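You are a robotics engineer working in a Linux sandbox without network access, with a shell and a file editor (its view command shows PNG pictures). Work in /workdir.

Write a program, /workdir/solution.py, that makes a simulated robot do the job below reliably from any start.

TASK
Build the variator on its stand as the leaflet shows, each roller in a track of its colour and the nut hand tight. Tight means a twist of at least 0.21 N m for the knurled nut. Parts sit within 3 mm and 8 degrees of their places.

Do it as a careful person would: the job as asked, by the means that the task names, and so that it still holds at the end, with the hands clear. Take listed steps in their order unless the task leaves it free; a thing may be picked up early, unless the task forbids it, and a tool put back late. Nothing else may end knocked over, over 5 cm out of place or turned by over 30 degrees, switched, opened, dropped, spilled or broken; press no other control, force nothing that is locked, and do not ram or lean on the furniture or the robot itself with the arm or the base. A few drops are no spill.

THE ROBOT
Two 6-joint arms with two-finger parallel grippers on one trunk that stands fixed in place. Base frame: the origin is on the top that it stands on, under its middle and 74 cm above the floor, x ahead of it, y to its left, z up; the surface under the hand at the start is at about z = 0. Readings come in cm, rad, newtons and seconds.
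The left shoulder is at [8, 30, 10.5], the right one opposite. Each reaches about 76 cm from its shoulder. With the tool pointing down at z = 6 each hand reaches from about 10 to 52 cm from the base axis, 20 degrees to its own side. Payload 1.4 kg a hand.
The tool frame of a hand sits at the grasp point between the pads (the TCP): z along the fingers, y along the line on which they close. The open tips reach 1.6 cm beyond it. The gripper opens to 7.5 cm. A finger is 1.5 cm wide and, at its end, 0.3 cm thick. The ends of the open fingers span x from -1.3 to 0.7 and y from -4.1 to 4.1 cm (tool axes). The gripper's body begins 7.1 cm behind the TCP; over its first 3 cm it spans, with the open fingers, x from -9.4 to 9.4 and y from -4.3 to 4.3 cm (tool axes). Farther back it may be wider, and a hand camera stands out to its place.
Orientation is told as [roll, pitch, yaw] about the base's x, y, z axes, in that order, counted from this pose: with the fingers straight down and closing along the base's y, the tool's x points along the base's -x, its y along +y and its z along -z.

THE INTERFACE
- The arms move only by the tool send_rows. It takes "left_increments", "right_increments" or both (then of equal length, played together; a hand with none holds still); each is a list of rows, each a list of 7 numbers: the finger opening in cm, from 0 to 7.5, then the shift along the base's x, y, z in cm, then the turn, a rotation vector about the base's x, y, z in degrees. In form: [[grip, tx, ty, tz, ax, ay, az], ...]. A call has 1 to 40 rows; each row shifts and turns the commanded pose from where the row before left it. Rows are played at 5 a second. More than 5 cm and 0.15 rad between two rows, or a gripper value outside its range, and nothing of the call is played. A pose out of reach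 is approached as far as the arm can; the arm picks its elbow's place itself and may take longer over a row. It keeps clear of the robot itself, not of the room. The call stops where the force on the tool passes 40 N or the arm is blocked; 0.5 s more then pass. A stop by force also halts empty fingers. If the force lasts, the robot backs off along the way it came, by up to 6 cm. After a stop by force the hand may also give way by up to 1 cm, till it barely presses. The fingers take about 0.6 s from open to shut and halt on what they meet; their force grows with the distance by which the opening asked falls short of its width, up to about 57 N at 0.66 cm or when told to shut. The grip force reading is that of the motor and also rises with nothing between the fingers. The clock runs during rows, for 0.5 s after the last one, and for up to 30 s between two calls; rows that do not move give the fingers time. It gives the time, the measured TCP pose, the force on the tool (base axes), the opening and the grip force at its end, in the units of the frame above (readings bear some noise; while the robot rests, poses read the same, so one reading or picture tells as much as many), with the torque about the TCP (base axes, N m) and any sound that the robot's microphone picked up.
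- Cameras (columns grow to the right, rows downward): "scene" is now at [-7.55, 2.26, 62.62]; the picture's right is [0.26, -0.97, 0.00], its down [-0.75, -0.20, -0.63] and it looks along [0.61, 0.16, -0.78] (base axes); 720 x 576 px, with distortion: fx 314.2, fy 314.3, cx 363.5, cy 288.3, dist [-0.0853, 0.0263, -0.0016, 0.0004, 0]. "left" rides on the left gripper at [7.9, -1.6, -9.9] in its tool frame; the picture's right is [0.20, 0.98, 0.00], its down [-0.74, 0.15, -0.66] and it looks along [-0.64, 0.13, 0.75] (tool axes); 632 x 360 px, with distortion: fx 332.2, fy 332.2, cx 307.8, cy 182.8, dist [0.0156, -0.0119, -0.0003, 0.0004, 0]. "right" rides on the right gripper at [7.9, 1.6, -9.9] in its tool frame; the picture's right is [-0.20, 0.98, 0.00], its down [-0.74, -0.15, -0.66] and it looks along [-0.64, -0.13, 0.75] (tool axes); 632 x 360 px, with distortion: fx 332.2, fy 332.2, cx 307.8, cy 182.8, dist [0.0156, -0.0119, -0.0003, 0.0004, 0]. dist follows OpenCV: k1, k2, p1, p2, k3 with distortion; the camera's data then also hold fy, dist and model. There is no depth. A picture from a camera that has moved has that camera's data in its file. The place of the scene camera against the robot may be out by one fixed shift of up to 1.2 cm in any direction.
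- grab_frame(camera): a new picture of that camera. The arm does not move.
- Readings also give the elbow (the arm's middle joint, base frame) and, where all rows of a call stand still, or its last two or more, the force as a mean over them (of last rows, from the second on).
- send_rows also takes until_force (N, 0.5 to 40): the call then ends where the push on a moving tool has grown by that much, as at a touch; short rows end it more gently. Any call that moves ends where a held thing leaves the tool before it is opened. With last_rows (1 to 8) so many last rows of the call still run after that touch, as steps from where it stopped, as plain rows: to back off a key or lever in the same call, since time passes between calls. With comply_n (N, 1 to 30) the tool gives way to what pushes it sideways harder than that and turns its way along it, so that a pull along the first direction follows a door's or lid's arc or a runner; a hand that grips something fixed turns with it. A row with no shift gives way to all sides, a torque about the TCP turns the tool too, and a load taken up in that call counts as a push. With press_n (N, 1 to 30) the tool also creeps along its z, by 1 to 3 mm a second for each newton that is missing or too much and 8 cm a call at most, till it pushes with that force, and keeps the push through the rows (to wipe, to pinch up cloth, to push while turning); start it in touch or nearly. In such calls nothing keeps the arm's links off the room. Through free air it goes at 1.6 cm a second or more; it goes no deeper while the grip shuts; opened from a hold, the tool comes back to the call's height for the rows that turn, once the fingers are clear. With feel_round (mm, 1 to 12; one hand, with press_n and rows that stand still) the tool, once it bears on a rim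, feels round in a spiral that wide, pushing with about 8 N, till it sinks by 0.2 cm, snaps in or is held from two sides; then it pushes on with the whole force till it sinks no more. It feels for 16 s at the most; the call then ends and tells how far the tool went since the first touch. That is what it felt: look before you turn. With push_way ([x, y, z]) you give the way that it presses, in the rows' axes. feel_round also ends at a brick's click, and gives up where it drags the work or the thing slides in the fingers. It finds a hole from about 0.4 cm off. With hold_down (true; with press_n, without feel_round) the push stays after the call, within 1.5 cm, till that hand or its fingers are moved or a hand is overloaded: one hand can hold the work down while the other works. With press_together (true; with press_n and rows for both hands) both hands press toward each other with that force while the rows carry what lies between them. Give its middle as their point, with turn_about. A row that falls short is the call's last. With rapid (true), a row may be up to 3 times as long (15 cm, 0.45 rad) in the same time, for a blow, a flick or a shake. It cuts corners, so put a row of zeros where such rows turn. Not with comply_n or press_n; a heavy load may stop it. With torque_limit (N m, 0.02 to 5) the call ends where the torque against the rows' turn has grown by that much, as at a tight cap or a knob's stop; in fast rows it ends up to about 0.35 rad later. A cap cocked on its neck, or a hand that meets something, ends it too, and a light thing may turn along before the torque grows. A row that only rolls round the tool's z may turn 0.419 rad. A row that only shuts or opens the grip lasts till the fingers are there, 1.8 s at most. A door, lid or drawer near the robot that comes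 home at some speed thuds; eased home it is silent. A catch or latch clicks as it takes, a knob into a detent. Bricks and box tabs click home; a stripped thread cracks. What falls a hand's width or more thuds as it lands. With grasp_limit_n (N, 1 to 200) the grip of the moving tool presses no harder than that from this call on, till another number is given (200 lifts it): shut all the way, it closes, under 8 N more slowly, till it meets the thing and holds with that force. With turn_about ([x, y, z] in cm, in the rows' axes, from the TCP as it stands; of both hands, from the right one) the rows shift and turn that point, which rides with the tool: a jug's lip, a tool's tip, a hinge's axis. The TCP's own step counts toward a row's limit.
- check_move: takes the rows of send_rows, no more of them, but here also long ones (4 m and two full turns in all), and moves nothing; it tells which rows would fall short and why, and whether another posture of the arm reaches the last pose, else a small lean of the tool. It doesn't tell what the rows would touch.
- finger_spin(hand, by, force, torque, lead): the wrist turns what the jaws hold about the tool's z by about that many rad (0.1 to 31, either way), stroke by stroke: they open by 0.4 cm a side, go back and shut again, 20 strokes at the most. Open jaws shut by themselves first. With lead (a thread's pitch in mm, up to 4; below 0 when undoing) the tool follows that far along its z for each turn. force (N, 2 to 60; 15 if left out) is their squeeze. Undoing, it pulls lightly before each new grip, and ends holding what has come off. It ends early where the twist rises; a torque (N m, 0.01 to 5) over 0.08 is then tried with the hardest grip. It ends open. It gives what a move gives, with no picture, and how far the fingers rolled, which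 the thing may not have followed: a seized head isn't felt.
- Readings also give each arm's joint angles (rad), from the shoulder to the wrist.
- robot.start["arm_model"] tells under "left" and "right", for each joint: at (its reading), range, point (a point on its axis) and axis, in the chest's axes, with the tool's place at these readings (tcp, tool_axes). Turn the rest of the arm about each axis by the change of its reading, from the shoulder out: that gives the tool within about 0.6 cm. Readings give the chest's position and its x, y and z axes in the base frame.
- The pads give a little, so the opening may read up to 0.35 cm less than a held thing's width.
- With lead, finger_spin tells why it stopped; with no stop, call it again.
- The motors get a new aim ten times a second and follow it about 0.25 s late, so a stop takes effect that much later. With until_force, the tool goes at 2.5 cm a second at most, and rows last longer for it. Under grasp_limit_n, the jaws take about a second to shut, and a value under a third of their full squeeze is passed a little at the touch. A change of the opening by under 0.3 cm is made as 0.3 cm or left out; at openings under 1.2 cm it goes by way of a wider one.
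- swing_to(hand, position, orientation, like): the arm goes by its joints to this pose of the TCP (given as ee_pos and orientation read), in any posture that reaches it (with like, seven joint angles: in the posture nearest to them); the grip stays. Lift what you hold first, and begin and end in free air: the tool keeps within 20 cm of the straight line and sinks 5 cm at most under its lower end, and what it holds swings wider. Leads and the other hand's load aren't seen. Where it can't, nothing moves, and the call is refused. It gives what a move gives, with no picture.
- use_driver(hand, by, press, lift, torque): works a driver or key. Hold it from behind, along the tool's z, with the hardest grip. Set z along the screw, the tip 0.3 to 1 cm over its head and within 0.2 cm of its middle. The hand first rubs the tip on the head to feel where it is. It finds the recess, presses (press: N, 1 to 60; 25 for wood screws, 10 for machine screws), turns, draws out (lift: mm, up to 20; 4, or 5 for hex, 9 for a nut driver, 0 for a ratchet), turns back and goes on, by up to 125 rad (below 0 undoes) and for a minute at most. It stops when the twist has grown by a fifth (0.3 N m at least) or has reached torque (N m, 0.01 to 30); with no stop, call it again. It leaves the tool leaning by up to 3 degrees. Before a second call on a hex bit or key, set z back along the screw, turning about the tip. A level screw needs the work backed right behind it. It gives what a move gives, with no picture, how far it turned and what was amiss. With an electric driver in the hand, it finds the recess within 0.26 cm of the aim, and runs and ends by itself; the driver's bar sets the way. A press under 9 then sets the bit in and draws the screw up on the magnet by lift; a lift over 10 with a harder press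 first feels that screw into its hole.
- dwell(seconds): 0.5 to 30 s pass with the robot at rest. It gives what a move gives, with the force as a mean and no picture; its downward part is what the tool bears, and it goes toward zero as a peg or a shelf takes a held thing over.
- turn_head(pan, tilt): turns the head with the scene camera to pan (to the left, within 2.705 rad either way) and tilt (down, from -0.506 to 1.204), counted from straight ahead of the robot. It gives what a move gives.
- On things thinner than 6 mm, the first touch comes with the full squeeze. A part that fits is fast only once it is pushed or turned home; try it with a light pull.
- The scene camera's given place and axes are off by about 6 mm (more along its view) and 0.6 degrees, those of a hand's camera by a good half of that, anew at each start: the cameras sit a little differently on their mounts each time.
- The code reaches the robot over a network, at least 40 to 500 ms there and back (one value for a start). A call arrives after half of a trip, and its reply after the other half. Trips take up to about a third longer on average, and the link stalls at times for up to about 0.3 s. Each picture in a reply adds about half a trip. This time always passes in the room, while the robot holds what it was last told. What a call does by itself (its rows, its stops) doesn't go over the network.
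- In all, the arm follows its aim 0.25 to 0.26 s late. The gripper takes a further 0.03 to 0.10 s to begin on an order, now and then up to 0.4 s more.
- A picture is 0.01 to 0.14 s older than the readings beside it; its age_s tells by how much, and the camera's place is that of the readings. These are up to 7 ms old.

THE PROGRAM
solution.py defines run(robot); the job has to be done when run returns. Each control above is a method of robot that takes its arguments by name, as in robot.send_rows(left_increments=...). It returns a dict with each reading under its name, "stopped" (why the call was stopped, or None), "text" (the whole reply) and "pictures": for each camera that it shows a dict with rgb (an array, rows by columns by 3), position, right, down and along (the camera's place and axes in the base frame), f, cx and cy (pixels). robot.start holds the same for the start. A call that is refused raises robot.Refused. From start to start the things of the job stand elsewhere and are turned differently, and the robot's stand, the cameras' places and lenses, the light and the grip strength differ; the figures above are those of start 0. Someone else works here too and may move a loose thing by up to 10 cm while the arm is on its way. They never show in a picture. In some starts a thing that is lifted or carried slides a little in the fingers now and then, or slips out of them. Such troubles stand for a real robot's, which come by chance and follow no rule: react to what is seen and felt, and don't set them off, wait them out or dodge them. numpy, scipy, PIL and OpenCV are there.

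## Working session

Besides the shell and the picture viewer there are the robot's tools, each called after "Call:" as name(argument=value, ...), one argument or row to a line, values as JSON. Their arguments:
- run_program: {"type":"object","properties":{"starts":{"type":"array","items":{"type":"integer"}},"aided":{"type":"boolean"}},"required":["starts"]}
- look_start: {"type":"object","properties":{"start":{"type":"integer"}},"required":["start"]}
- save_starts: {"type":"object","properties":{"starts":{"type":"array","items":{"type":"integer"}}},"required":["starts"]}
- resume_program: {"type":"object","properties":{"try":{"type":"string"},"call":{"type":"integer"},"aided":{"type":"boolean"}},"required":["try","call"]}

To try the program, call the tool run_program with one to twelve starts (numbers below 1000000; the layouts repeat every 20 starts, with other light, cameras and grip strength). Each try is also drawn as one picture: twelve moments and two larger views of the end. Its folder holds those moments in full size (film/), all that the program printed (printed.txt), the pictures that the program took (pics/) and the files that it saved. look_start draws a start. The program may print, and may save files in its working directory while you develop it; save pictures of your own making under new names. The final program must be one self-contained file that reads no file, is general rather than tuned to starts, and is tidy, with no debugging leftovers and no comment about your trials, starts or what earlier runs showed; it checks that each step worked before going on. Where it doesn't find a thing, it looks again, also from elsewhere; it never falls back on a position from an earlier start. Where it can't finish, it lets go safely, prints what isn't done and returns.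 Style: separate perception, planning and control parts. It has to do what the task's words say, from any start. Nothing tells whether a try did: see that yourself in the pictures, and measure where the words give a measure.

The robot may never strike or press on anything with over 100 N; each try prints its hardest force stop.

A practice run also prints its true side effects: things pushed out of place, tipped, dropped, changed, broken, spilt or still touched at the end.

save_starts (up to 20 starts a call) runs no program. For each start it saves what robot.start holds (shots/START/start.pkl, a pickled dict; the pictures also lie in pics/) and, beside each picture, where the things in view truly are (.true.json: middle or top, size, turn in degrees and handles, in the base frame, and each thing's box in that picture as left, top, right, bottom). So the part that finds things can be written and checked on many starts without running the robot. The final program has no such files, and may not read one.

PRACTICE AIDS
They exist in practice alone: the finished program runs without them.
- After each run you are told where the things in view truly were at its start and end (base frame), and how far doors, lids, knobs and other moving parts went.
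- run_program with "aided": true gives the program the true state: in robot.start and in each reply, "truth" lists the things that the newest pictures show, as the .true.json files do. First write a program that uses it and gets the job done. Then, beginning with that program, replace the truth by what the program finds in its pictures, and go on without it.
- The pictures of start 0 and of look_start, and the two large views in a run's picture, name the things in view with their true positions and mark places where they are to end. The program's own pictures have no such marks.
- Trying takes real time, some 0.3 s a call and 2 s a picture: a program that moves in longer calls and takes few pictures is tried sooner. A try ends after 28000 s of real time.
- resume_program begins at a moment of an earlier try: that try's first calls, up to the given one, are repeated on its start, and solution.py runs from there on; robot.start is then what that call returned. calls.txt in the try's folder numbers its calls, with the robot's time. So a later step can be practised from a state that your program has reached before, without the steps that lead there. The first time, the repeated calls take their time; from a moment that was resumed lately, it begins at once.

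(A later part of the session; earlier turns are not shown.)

View /workdir/tmp/m0.png

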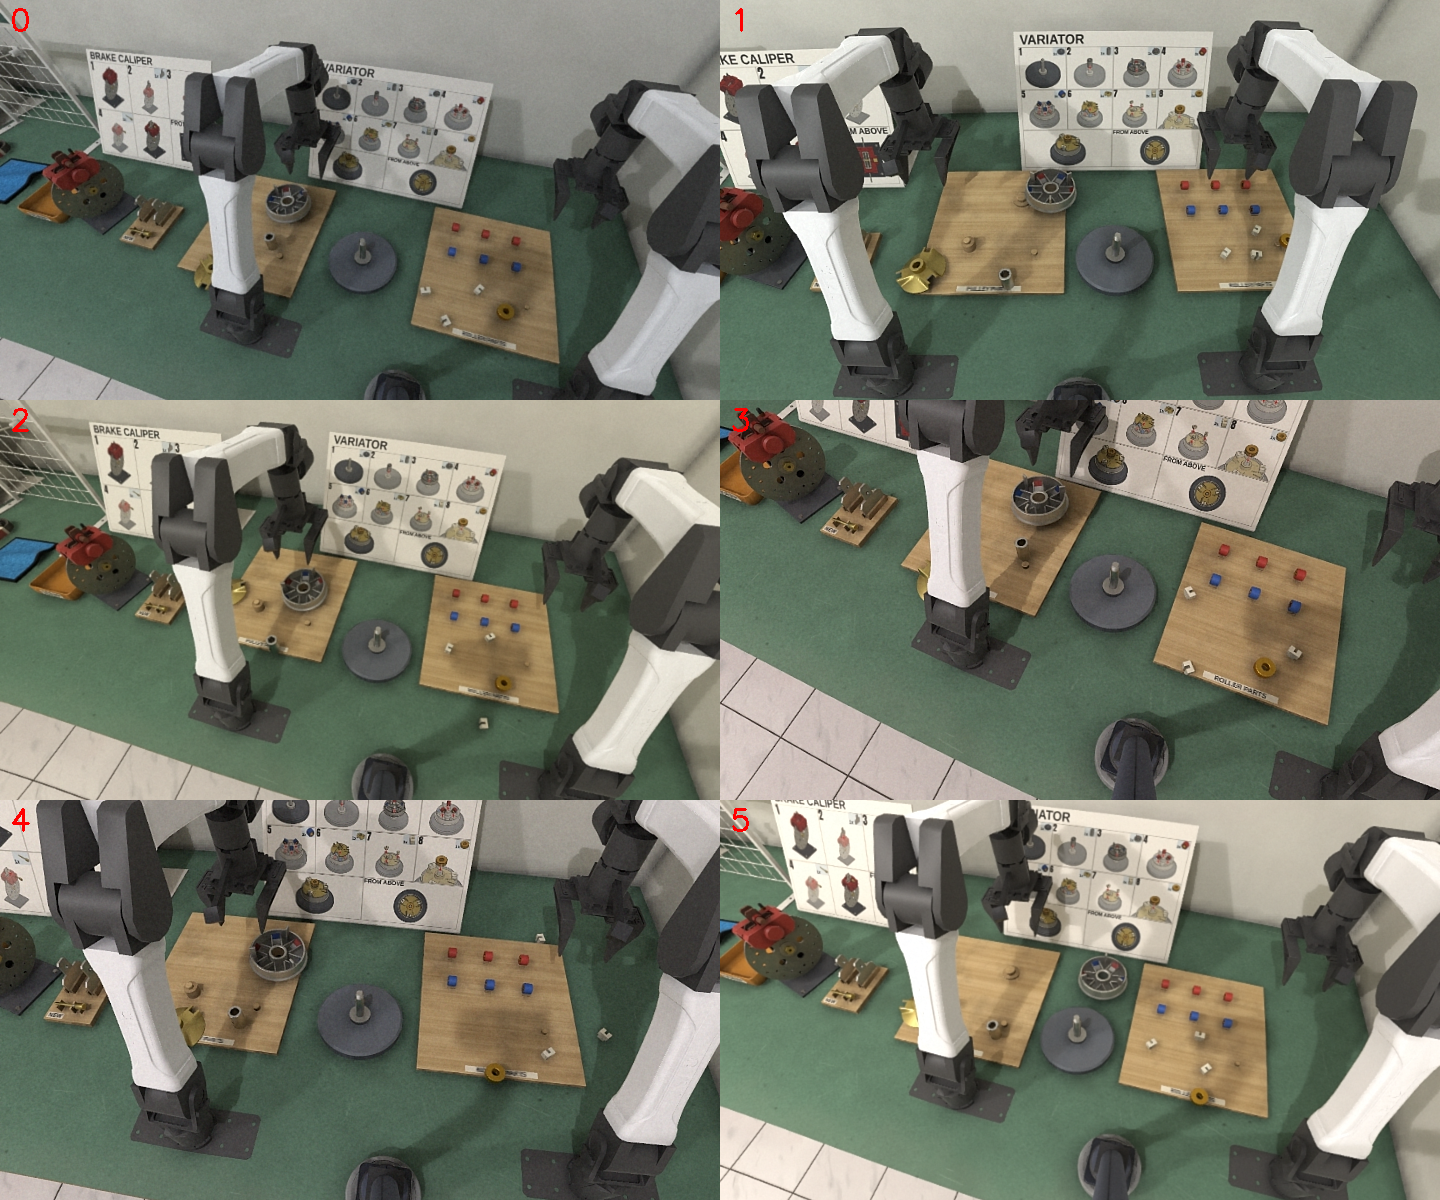

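View /workdir/tmp/m6.png

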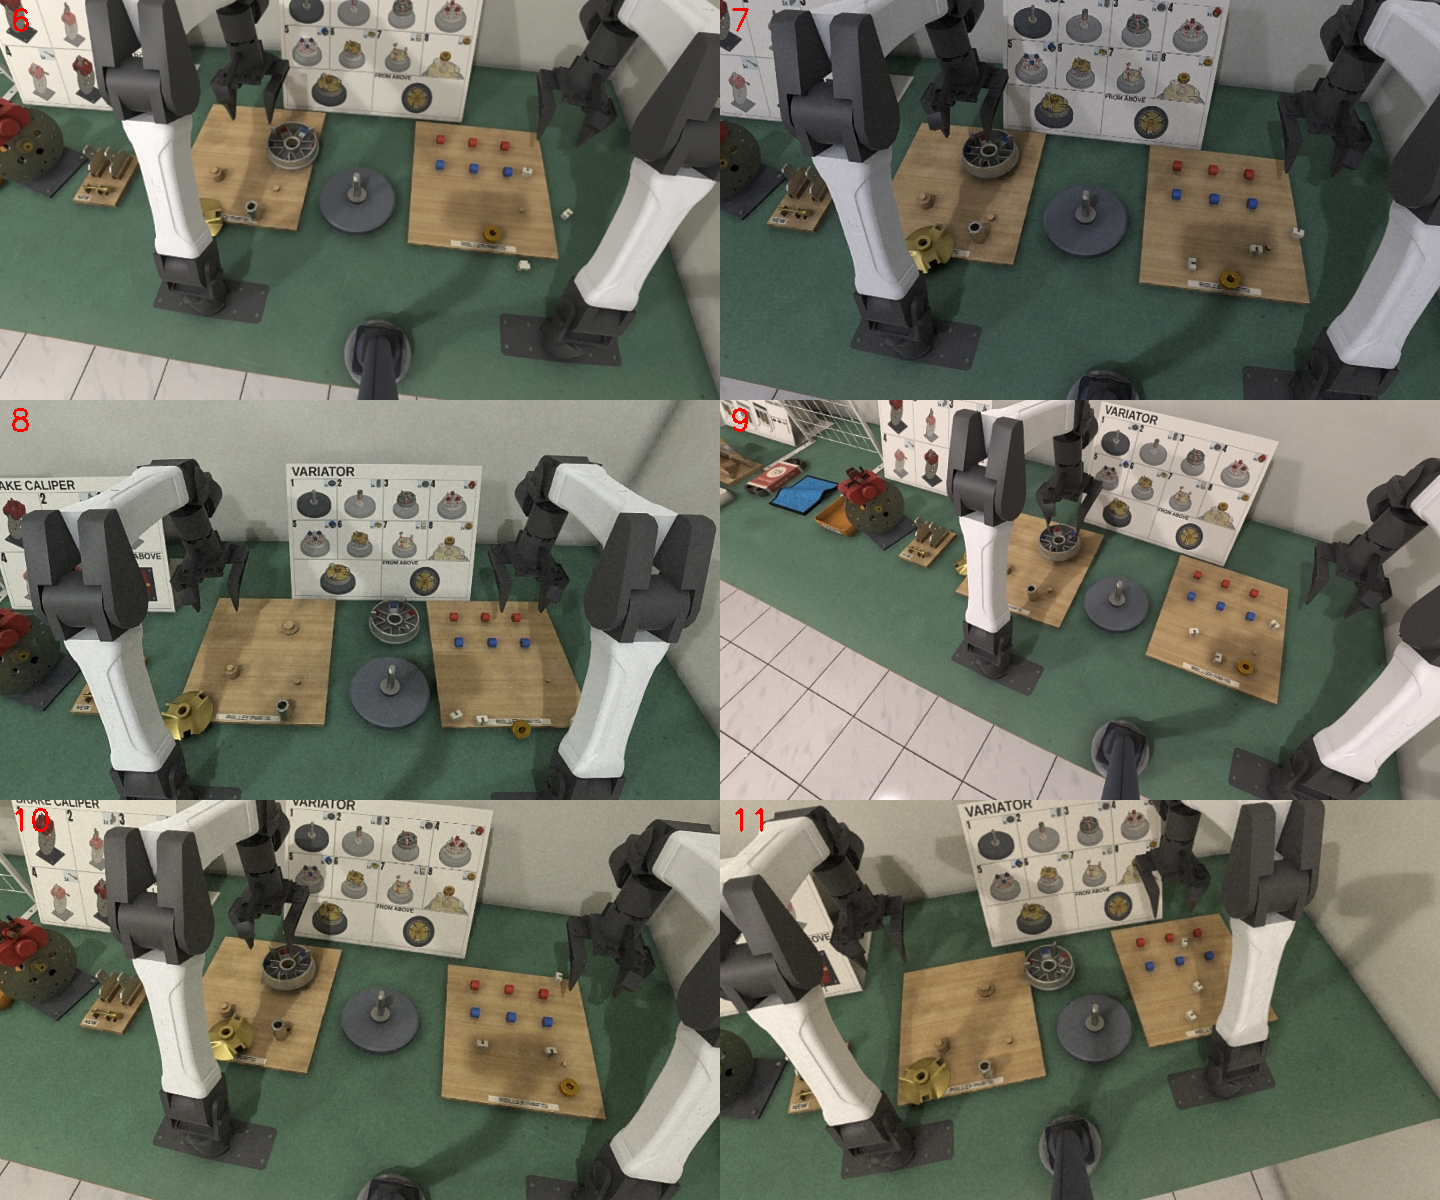

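View /workdir/tmp/m12.png

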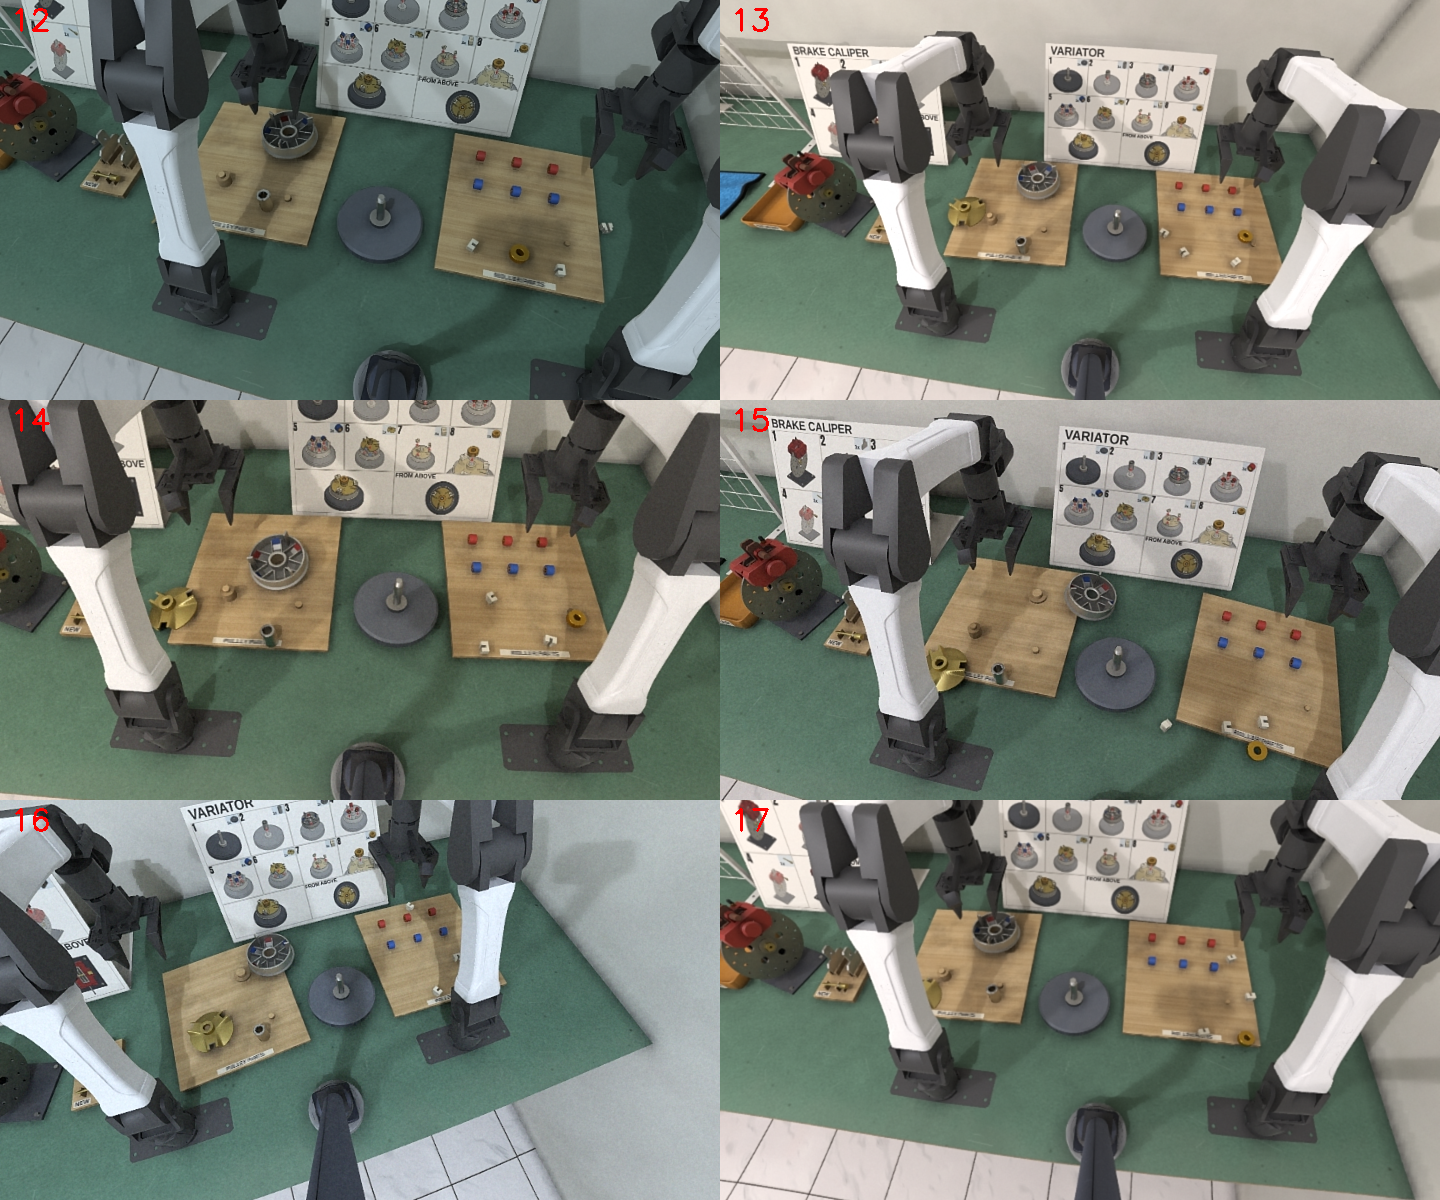

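```bash
cd /workdir; cat > kin0.py <<'EOF'
import pickle, numpy as np
from scipy.spatial.transform import Rotation as Rot
from scipy.optimize import least_squares
d=pickle.load(open('shots/0/start.pkl','rb'))
DOWN=np.diag([-1.,1,-1])
def fk(m,q):
    R=np.eye(3);t=np.zeros(3)
    for a,p,q0,qq in zip(m['axis'],m['point'],m['at'],q):
        a=np.array(a,float)
        if not a.any(): continue
        Ri=Rot.from_rotvec(a/np.linalg.norm(a)*(qq-q0)).as_matrix();p=np.array(p)
        t=t+R@(p-Ri@p);R=R@Ri
    return R@np.array(m['tcp'])+t+[0,0,10.5],R@np.array(m['tool_axes']).T
def ik(m,p,R,q0=None):
    idx=[0,1,3,4,5,6]
    q=np.array(m['at'] if q0 is None else q0)
    def f(x):
        q[idx]=x;pp,RR=fk(m,q)
        return np.r_[pp-p,20*Rot.from_matrix(RR@R.T).as_rotvec()]
    r=least_squares(f,q[idx].copy())
    q[idx]=r.x
    return q.copy(),r.cost
if __name__=='__main__':
    m=d['arm_model']['left']
    np.set_printoptions(precision=2,suppress=True,linewidth=200)
    for z in (2,6,10,14,18,22,26,30):
        print('z',z)
        for r in (8,10,12,15,20,25,30,35,40,45,50,55):
            q,c=ik(m,np.array([6+r,30,z]),DOWN)
            rg=np.array(m['range']);bad=((q<rg[:,0]-1e-6)|(q>rg[:,1]+1e-6))
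            print('  %d:%s%s'%(r,q[[1,3,4]],'X' if bad.any() or c>1e-4 else ''),end='')
        print()
EOF
python3 kin0.py
```

```text
z 2
  8:[-0.55  2.64  1.05]  10:[-0.45  2.59  1.  ]  12:[-0.35  2.54  0.95]  15:[-0.22  2.45  0.91]  20:[-0.01  2.27  0.89]  25:[0.17 2.07 0.9 ]  30:[0.35 1.84 0.95]  35:[0.53 1.58 1.04]  40:[0.73 1.25 1.16]  45:[1.   0.76 1.38]  50:[1.27 0.24 1.56]X  55:[1.28 0.24 1.43]X
z 6
  8:[-0.59  2.5   1.24]  10:[-0.5   2.45  1.18]  12:[-0.4   2.4   1.14]  15:[-0.27  2.32  1.09]  20:[-0.07  2.16  1.06]  25:[0.12 1.96 1.06]  30:[0.3  1.74 1.1 ]  35:[0.49 1.47 1.18]  40:[0.71 1.12 1.31]  45:[1.06 0.48 1.6 ]X  50:[1.19 0.24 1.6 ]X  55:[1.2  0.24 1.47]X
z 10
  8:[-0.59  2.34  1.4 ]  10:[-0.51  2.3   1.35]  12:[-0.42  2.26  1.31]  15:[-0.3   2.18  1.26]  20:[-0.1   2.02  1.22]  25:[0.09 1.83 1.22]  30:[0.28 1.61 1.26]  35:[0.48 1.33 1.33]  40:[0.72 0.94 1.48]  45:[1.1  0.24 1.77]X  50:[1.12 0.24 1.64]X  55:[1.13 0.24 1.5 ]X
z 14
  8:[-0.57  2.17  1.54]X  10:[-0.49  2.13  1.5 ]  12:[-0.41  2.09  1.46]  15:[-0.3   2.02  1.42]  20:[-0.11  1.87  1.38]  25:[0.08 1.68 1.38]  30:[0.28 1.45 1.42]  35:[0.5  1.14 1.5 ]  40:[0.8  0.65 1.7 ]X  45:[1.02 0.24 1.8 ]X  50:[1.04 0.24 1.67]X  55:[1.06 0.24 1.53]X
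z 18
  8:[-0.53  1.99  1.68]X  10:[-0.45  1.95  1.65]X  12:[-0.38  1.91  1.61]X  15:[-0.27  1.84  1.57]X  20:[-0.09  1.69  1.54]X  25:[0.1  1.5  1.54]X  30:[0.31 1.25 1.59]X  35:[0.55 0.89 1.7 ]X  40:[0.92 0.24 1.95]X  45:[0.94 0.24 1.82]X  50:[0.97 0.24 1.69]X  55:[1.   0.24 1.55]X
z 22
  8:[-0.46  1.78  1.82]X  10:[-0.4   1.75  1.79]X  12:[-0.33  1.71  1.76]X  15:[-0.22  1.64  1.73]X  20:[-0.04  1.48  1.7 ]X  25:[0.15 1.28 1.71]X  30:[0.38 0.99 1.78]X  35:[0.77 0.32 2.05]X  40:[0.84 0.24 1.97]X  45:[0.87 0.24 1.84]X  50:[0.9  0.24 1.7 ]X  55:[0.93 0.24 1.56]X
z 26
  8:[-0.38  1.55  1.97]X  10:[-0.32  1.52  1.94]X  12:[-0.25  1.48  1.92]X  15:[-0.15  1.4   1.89]X  20:[0.03 1.23 1.88]X  25:[0.24 0.98 1.91]X  30:[0.55 0.52 2.07]X  35:[0.73 0.24 2.1 ]X  40:[0.77 0.24 1.97]X  45:[0.8  0.24 1.84]X  50:[0.83 0.24 1.7 ]X  55:[0.87 0.24 1.56]X
z 30
  8:[-0.27  1.28  2.13]X  10:[-0.21  1.24  2.11]X  12:[-0.15  1.2   2.09]X  15:[-0.04  1.1   2.08]X  20:[0.16 0.89 2.1 ]X  25:[0.48 0.41 2.25]X  30:[0.62 0.24 2.23]X  35:[0.66 0.24 2.1 ]X  40:[0.7  0.24 1.97]X  45:[0.73 0.24 1.83]X  50:[0.77 0.24 1.69]X  55:[0.81 0.24 1.55]X
```

```bash
mkdir -p /workdir/dev; cd /workdir/dev; cat > base0.py <<'EOF'
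import pickle, numpy as np, time, os
from scipy.spatial.transform import Rotation as Rot
np.set_printoptions(precision=2,suppress=True,linewidth=200)
DOWN=np.diag([-1.,1,-1])
def rv(v): return Rot.from_rotvec(np.asarray(v,float)).as_matrix()
def ori2R(o): return Rot.from_euler('xyz',o).as_matrix()@DOWN
def R2ori(R): return Rot.from_matrix(R@DOWN.T).as_euler('xyz')
BASE={'left':np.array([6.,30]),'right':np.array([6.,-30])}
def toolR(side,p,lean=0,roll=0):
    b=BASE[side];az=np.arctan2(p[1]-b[1],p[0]-b[0])
    return rv([0,0,az])@rv([0,-np.radians(lean),0])@rv([0,0,np.radians(roll)])@DOWN
LOG=[]
class H:
    def __init__(s,robot,side):
        s.r=robot;s.side=side;s.last=robot.start
        s.p=np.array(robot.start[side+'_ee_pos']);s.R=ori2R(robot.start[side+'_orientation']);s.g=robot.start[side+'_grip_width']
        s.g=min(s.g,7.5)
    def note(s,tag,r):
        s.last=r
        LOG.append((tag,s.side,s.p.copy(),s.R.copy(),r))
        if s.side+'_ee_pos' in r:
            p=np.array(r[s.side+'_ee_pos']);R=ori2R(r[s.side+'_orientation'])
            print(tag,s.side,'t',r.get('time'),'cmd',s.p,'err',p-s.p,np.degrees(Rot.from_matrix(R@s.R.T).as_rotvec()),'F',r[s.side+'_ft_force'],'g',r[s.side+'_grip_width'],r[s.side+'_finger_force'],r['stopped'],list(r['pictures']))
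    def go(s,p,R=None,g=None,step=3.0,astep=0.12,tag='go',hold=0,**kw):
        p=np.array(p,float);R=s.R if R is None else R;g=s.g if g is None else g
        d=p-s.p;w=Rot.from_matrix(R@s.R.T).as_rotvec()
        n=max(1,int(np.ceil(max(np.linalg.norm(d)/step,np.linalg.norm(w)/astep))))
        rows=[[g,*(d/n),*np.degrees(w/n)]]*n+[[g,0,0,0,0,0,0]]*hold
        for i in range(0,len(rows),40):
            r=s.r.send_rows(**{s.side+'_increments':[list(map(float,x)) for x in rows[i:i+40]]},**kw)
        s.p,s.R,s.g=p,R,g
        s.note(tag,r)
        return r
    def pic(s,tag='pic'):
        r=s.r.grab_frame(camera=s.side);s.note(tag,r);return r
def save():
    pickle.dump(LOG,open('log.pkl','wb'))
EOF
cat > e1.py <<'EOF'
def run(robot):
    print(os.getcwd(),os.listdir('.'))
    L=H(robot,'left');Rr=H(robot,'right')
    r=Rr.go(Rr.p,tag='zero');print(r['text']);print(r.keys())
    r=Rr.go(Rr.p,tag='zero')
    r=Rr.go(Rr.p,tag='zero')
    r=Rr.pic();print(r['text']);print(r.keys())
    try:
        for p,lean in (([38,-18,20],30),([42,-14,20],45),([45,-14,17],55),([45,-4,17],55),([45,-4,12],55),([45,-14,12],55),([42,-12,16],70),([42,-4,16],70),([42,-4,22],70),([42,-14,22],70)):
            R=rv([0,-np.radians(lean),0])@DOWN
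            Rr.go(p,R,hold=1);Rr.pic()
    finally:
        save()
EOF
cat base0.py e1.py > ../solution.py
```

```text
(no output)
```

Call:
run_program(
  starts=[1],
  aided=true,
)

```text
start 1: the program ran to its end; ended at 28 s after 24 calls; force stops 0; side effects: none; picture: runs/003_start1/film.png
truly, at the start (base frame, cm): variator stand middle [27.6, -7.2, 4.6], turned -88.0 degrees; steel bush middle [22.4, 12.9, 2.9], turned -138.0 degrees; pulley face middle [43.6, 5.7, 3.5], turned -88.0 degrees; ramp plate middle [25.2, 30.1, 2.0], turned -39.0 degrees; red roller middle [45.5, -24.0, 1.9], turned 0.0 degrees; blue roller middle [38.5, -24.0, 1.9], turned 0.0 degrees; red roller middle [45.5, -31.0, 1.9], turned 0.0 degrees; blue roller middle [38.5, -31.0, 1.9], turned 0.0 degrees; red roller middle [45.5, -38.0, 1.9], turned 0.0 degrees; blue roller middle [38.5, -38.0, 1.9], turned 0.0 degrees; slide piece middle [33.1, -36.7, 1.7], turned 52.0 degrees; slide piece middle [27.8, -28.9, 1.7], turned 46.0 degrees; slide piece middle [27.4, -35.0, 1.7], turned 165.0 degrees; knurled nut middle [30.3, -42.5, 1.7], turned 64.0 degrees; roller parts board middle [36.0, -32.5, 0.8], turned -90.0 degrees; pulley parts board middle [36.0, 16.5, 1.8], turned -90.0 degrees
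truly, at the end (base frame, cm): variator stand middle [27.6, -7.2, 4.6], turned -88.0 degrees; steel bush middle [22.4, 12.9, 2.9], turned -138.0 degrees; pulley face middle [43.6, 5.7, 3.5], turned -88.0 degrees; ramp plate middle [25.2, 30.1, 2.0], turned -39.0 degrees; red roller middle [45.5, -24.0, 1.9], turned 0.0 degrees; blue roller middle [38.5, -24.0, 1.9], turned 0.0 degrees; red roller middle [45.5, -31.0, 1.9], turned 0.0 degrees; blue roller middle [38.5, -31.0, 1.9], turned 0.0 degrees; blue roller middle [38.5, -38.0, 1.9], turned 0.0 degrees; slide piece middle [33.1, -36.7, 1.7], turned 52.0 degrees; slide piece middle [27.8, -28.9, 1.7], turned 46.0 degrees; slide piece middle [27.4, -35.0, 1.7], turned 165.0 degrees; knurled nut middle [30.3, -42.5, 1.7], turned 64.0 degrees; pulley parts board middle [36.0, 16.5, 1.8], turned -90.0 degrees; new brake pad middle [30.0, 43.5, 4.4], turned -90.0 degrees; pad holder middle [27.5, 46.0, 1.4], turned -90.0 degrees
[19.52, 29.89, 34.3]
right_ee_pos: [39.77, -29.74, 12.13]
right_orientation: [0.0, 0.028, -0.002]
right_ft_force: [-0.6, 0.8, -0.6]
right_mean force: [-0.03, -0.01, 0.11]
right_torque: [0.0, 0.01, 0.02]
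right_grip_width: 7.5
right_finger_force: 0.0
right_joint angles: [0.005, 0.459, 0.0, 1.279, 1.431, 1.571, 0.007]
right_elbow: [19.7, -29.91, 34.19]
right joints allow a turn about the tool's z of: [2.094, -2.094]
chest position: [-0.0, -0.0, 10.5]
chest axes: [[1.0, 0.0, 0.0], [0.0, 1.0, 0.0], [0.0, 0.0, 1.0]]
head pan, tilt: [-0.012, 0.909]
dict_keys(['stopped', 'text', 'time', 'left_ee_pos', 'left_orientation', 'left_ft_force', 'left_mean force', 'left_torque', 'left_grip_width', 'left_finger_force', 'left_joint angles', 'left_elbow', 'right_ee_pos', 'right_orientation', 'right_ft_force', 'right_mean force', 'right_torque', 'right_grip_width', 'right_finger_force', 'right_joint angles', 'right_elbow', "right joints allow a turn about the tool's z of", 'chest position', 'chest axes', 'head pan, tilt', 'truth', 'pictures'])
zero right t 2.2 cmd [ 39.77 -29.75  12.14] err [ 0.    0.01 -0.01] [0. 0. 0.] F [0.2, 0.0, 0.4] g 7.5 0.2 None []
zero right t 3.4 cmd [ 39.77 -29.75  12.14] err [ 0.    0.01 -0.01] [0. 0. 0.] F [-0.2, -0.3, -0.4] g 7.5 0.1 None []
taken
dict_keys(['stopped', 'text', 'taken', 'truth', 'pictures'])
go right t 6.1 cmd [ 38. -18.  20.] err [0.13 0.26 0.02] [-0.    0.21  0.23] F [0.7, 0.3, 0.0] g 7.5 0.1 None []
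go right t 8.5 cmd [ 42. -14.  20.] err [0.03 0.06 0.19] [ 0.12 -0.09  0.01] F [-0.5, -0.1, 0.1] g 7.5 0.0 None []
go right t 10.7 cmd [ 45. -14.  17.] err [ 0.03  0.09 -0.01] [0.23 0.51 0.04] F [1.8, 1.2, 1.5] g 7.5 0.1 None []
go right t 13.2 cmd [45. -4. 17.] err [-0.12 -0.1   0.05] [ 0.3  -0.    0.25] F [-1.0, -0.6, -0.3] g 7.5 0.0 None []
go right t 15.3 cmd [45. -4. 12.] err [ 0.03 -0.05  0.39] [ 0.39 -0.18  0.11] F [0.5, 1.0, 0.4] g 7.5 0.1 None []
go right t 17.9 cmd [ 45. -14.  12.] err [ 0.11  0.01 -0.12] [ 0.07  0.11 -0.19] F [0.6, -0.3, 0.2] g 7.5 0.1 None []
go right t 20.2 cmd [ 42. -12.  16.] err [-0.04  0.09 -0.19] [ 0.06  0.21 -0.01] F [0.7, 1.1, 1.2] g 7.5 0.1 None []
go right t 22.7 cmd [42. -4. 16.] err [-0.07 -0.17 -0.13] [ 0.   -0.07  0.23] F [-0.6, -1.7, -0.4] g 7.5 0.1 None []
go right t 24.8 cmd [42. -4. 22.] err [-0.11 -0.13 -0.42] [-0.36  0.21  0.23] F [-0.1, -1.5, -1.3] g 7.5 0.1 None []
go right t 27.3 cmd [ 42. -14.  22.] err [ 0.07 -0.03 -0.05] [-0.   -0.07 -0.23] F [0.2, 0.1, -0.4] g 7.5 0.1 None []
```

```bash
cd /workdir; ls -R runs/003_start1 | head -70; head -c 1500 runs/003_start1/printed.txt; cat runs/003_start1/calls.txt | head -30
```

```text
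runs/003_start1:
calls.txt
film
film.png
log.pkl
pics
printed.txt
solution.py

runs/003_start1/film:
00_0s.png
01_0s.png
02_6s.png
03_6s.png
04_11s.png
05_11s.png
06_18s.png
07_18s.png
08_23s.png
09_23s.png
10_28s.png
11_28s.png

runs/003_start1/pics:
000_left.json
000_left.png
000_right.json
000_right.png
000_scene.json
000_scene.png
004_right.json
004_right.png
007_right.json
007_right.png
009_right.json
009_right.png
011_right.json
011_right.png
014_right.json
014_right.png
016_right.json
016_right.png
019_right.json
019_right.png
021_right.json
021_right.png
023_right.json
023_right.png
026_right.json
026_right.png
028_right.json
028_right.png
/workdir/runs/003_start1 ['.link', 'solution.py', 'printed.txt', 'pics']
zero right t 1.1 cmd [ 39.77 -29.75  12.14] err [ 0.    0.01 -0.01] [0. 0. 0.] F [-0.6, 0.8, -0.6] g 7.5 0.0 None []
time: 1.1
left_ee_pos: [39.74, 29.67, 11.4]
left_orientation: [-0.002, 0.023, 0.0]
left_ft_force: [-0.1, 0.5, -0.3]
left_mean force: [-0.05, 0.14, -0.06]
left_torque: [0.01, -0.01, -0.03]
left_grip_width: 7.5
left_finger_force: 0.1
left_joint angles: [0.007, 0.449, 0.0, 1.319, 1.395, 1.567, 0.007]
left_elbow: [19.52, 29.89, 34.3]
right_ee_pos: [39.77, -29.74, 12.13]
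right_orientation: [0.0, 0.028, -0.002]
right_ft_force: [-0.6, 0.8, -0.6]
right_mean force: [-0.03, -0.01, 0.11]
right_torque: [0.0, 0.01, 0.02]
right_grip_width: 7.5
right_finger_force: 0.0
right_joint angles: [0.005, 0.459, 0.0, 1.279, 1.431, 1.571, 0.007]
right_elbow: [19.7, -29.91, 34.19]
right joints allow a turn about the tool's z of: [2.094, -2.094]
chest position: [-0.0, -0.0, 10.5]
chest axes: [[1.0, 0.0, 0.0], [0.0, 1.0, 0.0], [0.0, 0.0, 1.0]]
head pan, tilt: [-0.012, 0.909]
dict_keys(['stopped', 'text', 'time', 'left_ee_pos', 'left_orientation', 'left_ft_force', 'left_mean force', 'left_torque', 'left_grip_width', 'left_finger_force', 'left_joint angles', 'left_elbow', 'right_ee_pos', 'right_orientation', 'right_ft_force', 'right_mean force', 'right_torque', 'right_grip_width', 'right_finger_force', 'right_joint angles', 'right_elbow', "right joints allow a turn about the tool's z of", 'chest position', 'chest axes',1 1.1 s send_rows
2 2.2 s send_rows
3 3.4 s send_rows
4 3.8 s grab_frame
5 6.1 s send_rows
6 6.6 s grab_frame
7 8.5 s send_rows
8 8.9 s grab_frame
9 10.7 s send_rows
10 11.1 s grab_frame
11 13.2 s send_rows
12 13.6 s grab_frame
13 15.3 s send_rows
14 15.8 s grab_frame
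15 17.9 s send_rows
16 18.3 s grab_frame
17 20.2 s send_rows
18 20.8 s grab_frame
19 22.7 s send_rows
20 23.1 s grab_frame
21 24.8 s send_rows
22 25.2 s grab_frame
23 27.3 s send_rows
24 27.8 s grab_frame
```

```bash
cd /workdir; cat > dev/mont.py <<'EOF'
import sys,cv2,numpy as np,os
def mont(files,out,cols=2,scale=1.0,rot=False):
    ims=[]
    for f in files:
        im=cv2.imread(f) if isinstance(f,str) else f
        if rot: im=im[::-1,::-1].copy()
        if scale!=1: im=cv2.resize(im,None,fx=scale,fy=scale,interpolation=cv2.INTER_CUBIC if scale>1 else cv2.INTER_AREA)
        if isinstance(f,str): cv2.putText(im,os.path.basename(f)[:-4],(5,18),0,0.6,(0,255,255),1)
        ims.append(im)
    h=max(i.shape[0] for i in ims);w=max(i.shape[1] for i in ims)
    ims=[cv2.copyMakeBorder(i,0,h-i.shape[0],0,w-i.shape[1],0) for i in ims]
    while len(ims)%cols: ims.append(ims[0]*0)
    cv2.imwrite(out,np.vstack([np.hstack(ims[i:i+cols]) for i in range(0,len(ims),cols)]))
if __name__=='__main__':
    mont(sys.argv[5:],sys.argv[1],int(sys.argv[2]),float(sys.argv[3]),sys.argv[4]=='1')
EOF
python3 dev/mont.py tmp/a.png 3 0.8 1 $(ls runs/003_start1/pics/*right.png | tail -9)
```

```text
(no output)
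```

View /workdir/tmp/a.png

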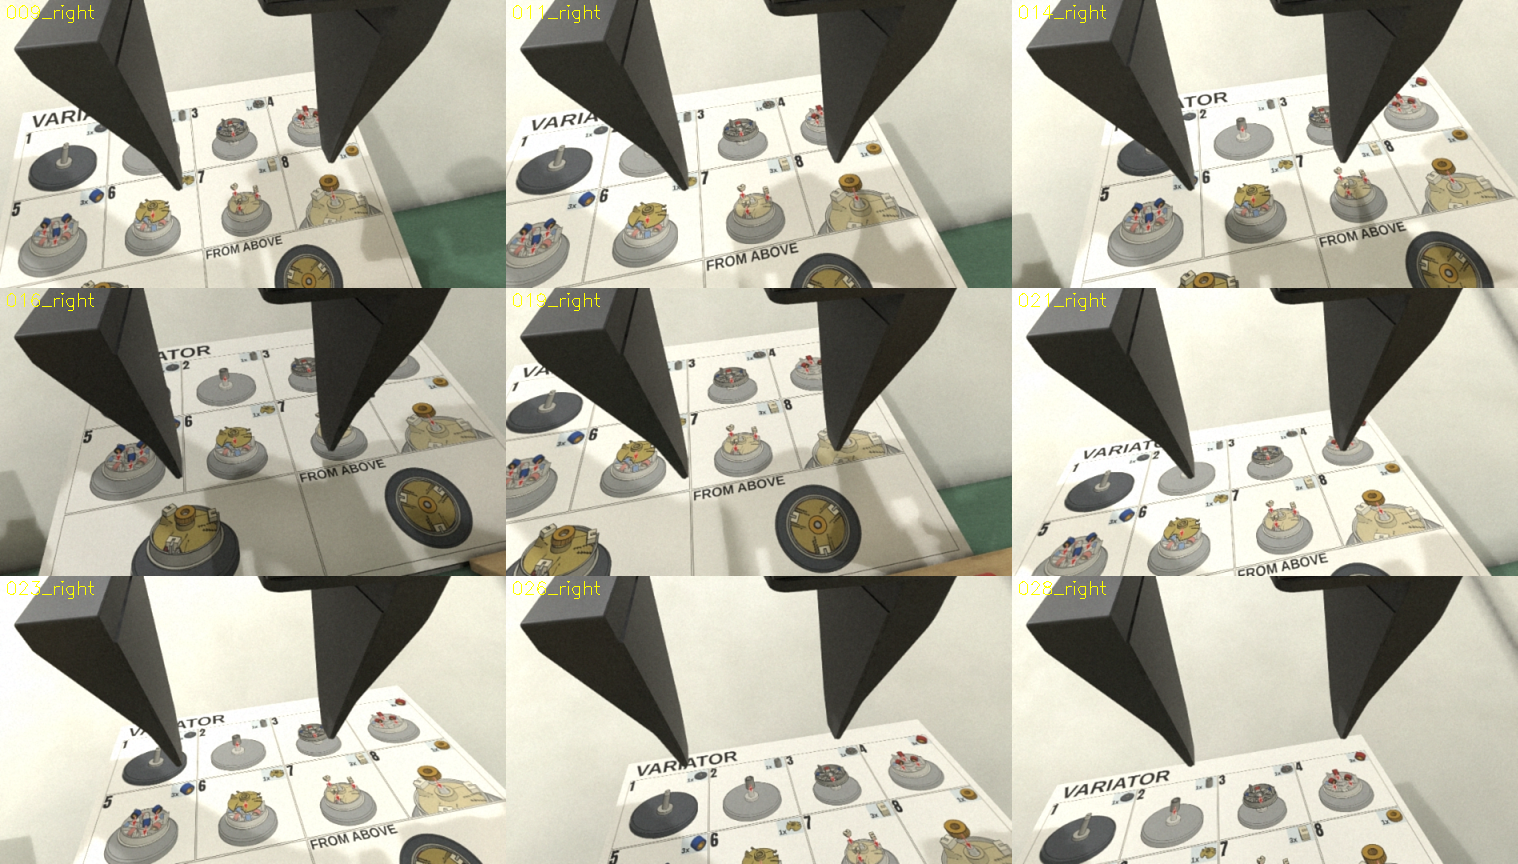

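```bash
cd /workdir; python3 -c "
import cv2,numpy as np
a=cv2.imread('runs/003_start1/pics/019_right.png')[::-1,::-1][150:360,0:520]
b=cv2.imread('runs/003_start1/pics/016_right.png')[::-1,::-1][150:360,80:600]
cv2.imwrite('tmp/a.png',cv2.resize(np.vstack([a,b]),None,fx=3,fy=3,interpolation=cv2.INTER_CUBIC))
"
```

```text
(no output)
```

View /workdir/tmp/a.png

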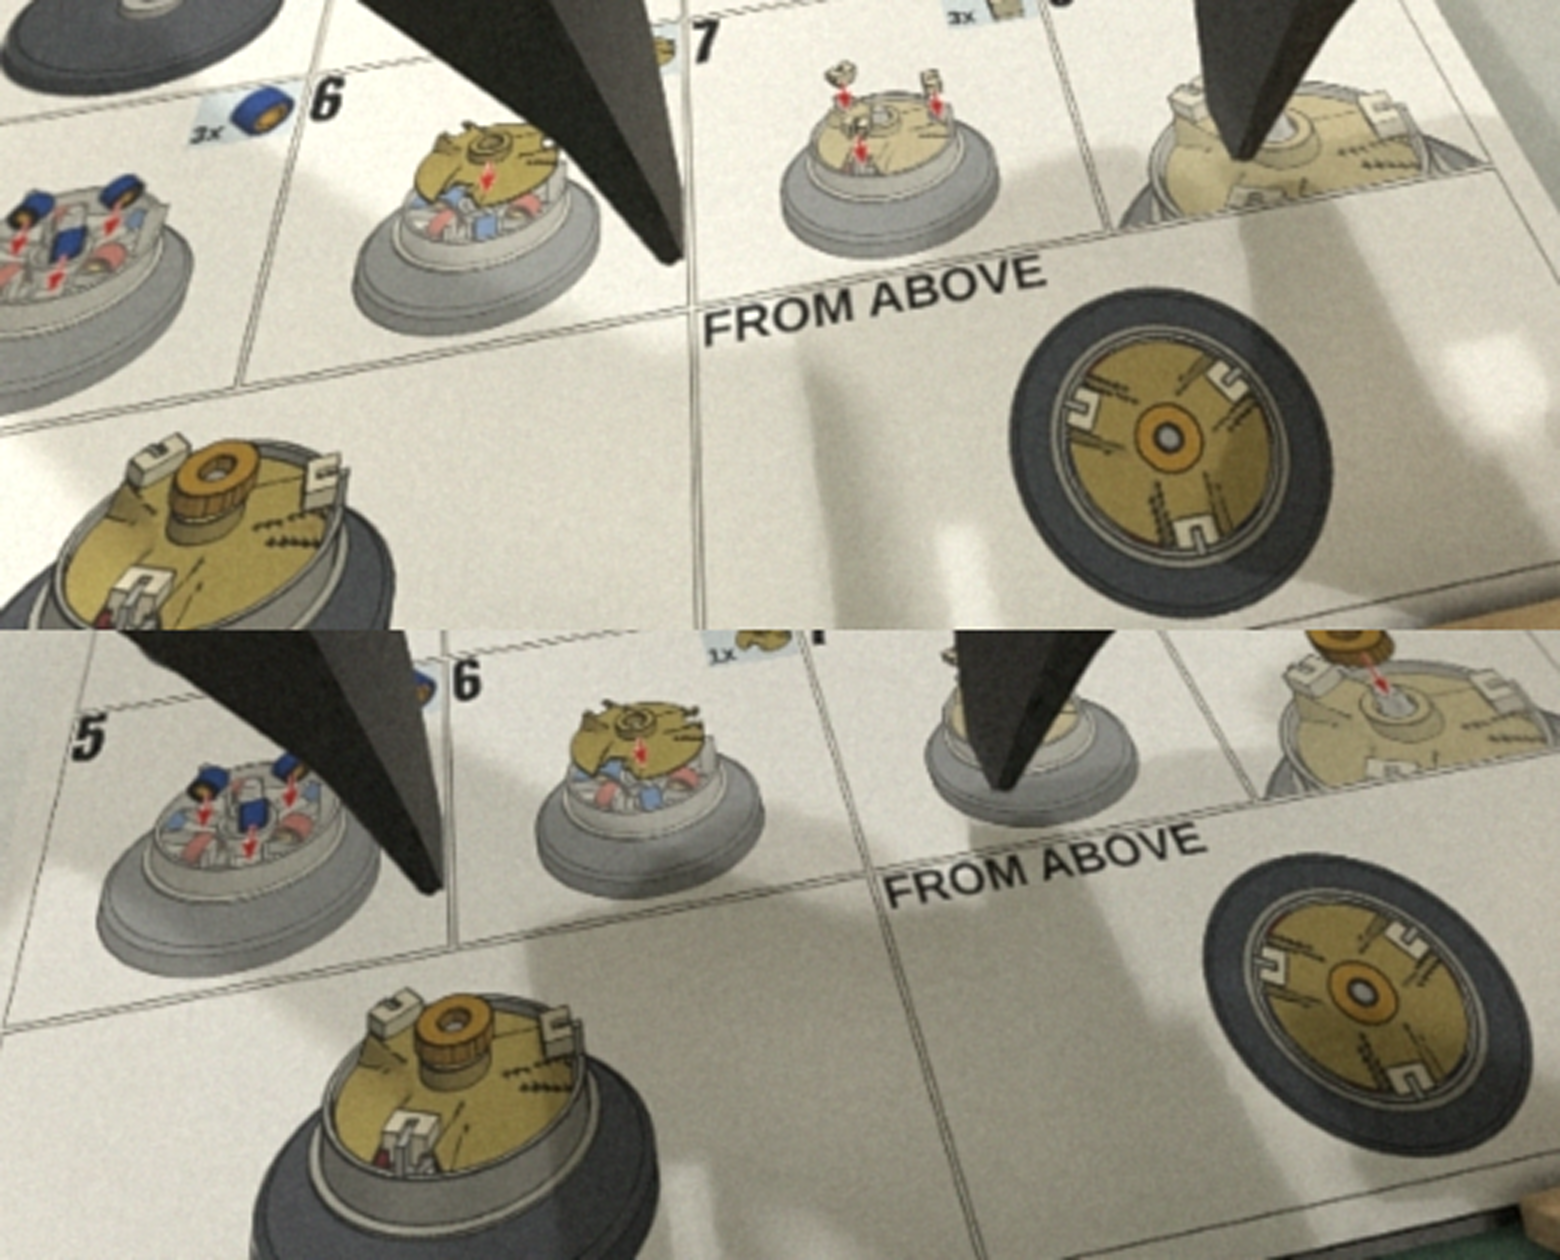

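```bash
cd /workdir/dev; cat > e2.py <<'EOF'
def run(robot):
    L=H(robot,'left');Rr=H(robot,'right')
    T={}
    for t in robot.start['truth']:
        T.setdefault(t['name'],[]).append(t)
    print(robot.start['truth'])
    def views(A,c,ztop,vs):
        for lean,roll,dz in vs:
            p=np.array([c[0],c[1],ztop+dz])
            R=toolR(A.side,p,lean,roll)
            A.go(p,R,hold=1);A.pic()
    try:
        c=T['ramp plate'][0]['centre']
        L.go([c[0],c[1],12],toolR('left',c))
        views(L,c,3.5,[(0,0,2.5),(0,45,2.5),(0,90,2.5),(0,-45,2.5),(0,-90,2.5),(-20,0,3),(-35,0,4),(25,0,3),(40,0,3.5)])
        L.go([c[0],c[1],13],toolR('left',c))
        c=T['pulley face'][0]['centre']
        L.go([c[0],c[1],12],toolR('left',c,10))
        views(L,c,6.3,[(0,0,2.5),(0,45,2.5),(0,90,2.5),(0,-45,2.5),(0,-90,2.5),(25,0,3),(40,0,3.5),(0,0,4)])
        c=[c[0]-4,c[1]+1]
        views(L,c,6.3,[(30,0,2.5),(50,0,2.5)])
        c=[c[0]+8,c[1]-2]
        views(L,c,6.3,[(5,0,2.5)])
        c=T['steel bush'][0]['centre']
        L.go([c[0],c[1],12],toolR('left',c))
        views(L,c,4.9,[(0,0,2),(-30,0,3),(30,0,2)])
        L.go([30,30,13],DOWN)
        c=T['variator stand'][0]['centre']
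        Rr.go([c[0],c[1],14],toolR('right',c,10))
        views(Rr,c,9.3,[(0,0,2.5),(20,0,2.5),(40,0,2.5)])
        Rr.go([c[0]-6,c[1]-7,12],toolR('right',c,40))
        Rr.go([c[0]-3,c[1]-3.5,7],toolR('right',c,50),hold=1);Rr.pic()
        Rr.go([c[0]-6,c[1]-7,12],toolR('right',c,10))
        c=T['slide piece'][1]['centre']
        Rr.go([c[0],c[1],10],toolR('right',c))
        views(Rr,c,2.4,[(0,0,0.8),(0,45,.8),(0,90,.8),(0,-45,.8),(0,-90,.8),(-30,0,1),(30,0,1),(30,60,3),(30,-60,3)])
        c=T['knurled nut'][0]['centre']
        Rr.go([c[0],c[1],8],toolR('right',c))
        views(Rr,c,2.4,[(0,0,.8),(-30,0,1),(30,0,1)])
        c=T['blue roller'][1]['centre']
        Rr.go([c[0],c[1],8],toolR('right',c))
        views(Rr,c,2.9,[(0,0,2),(0,90,2),(0,-90,2),(30,0,2)])
    finally:
        save()
EOF
cat base0.py e2.py > ../solution.py
```

```text
(no output)
```

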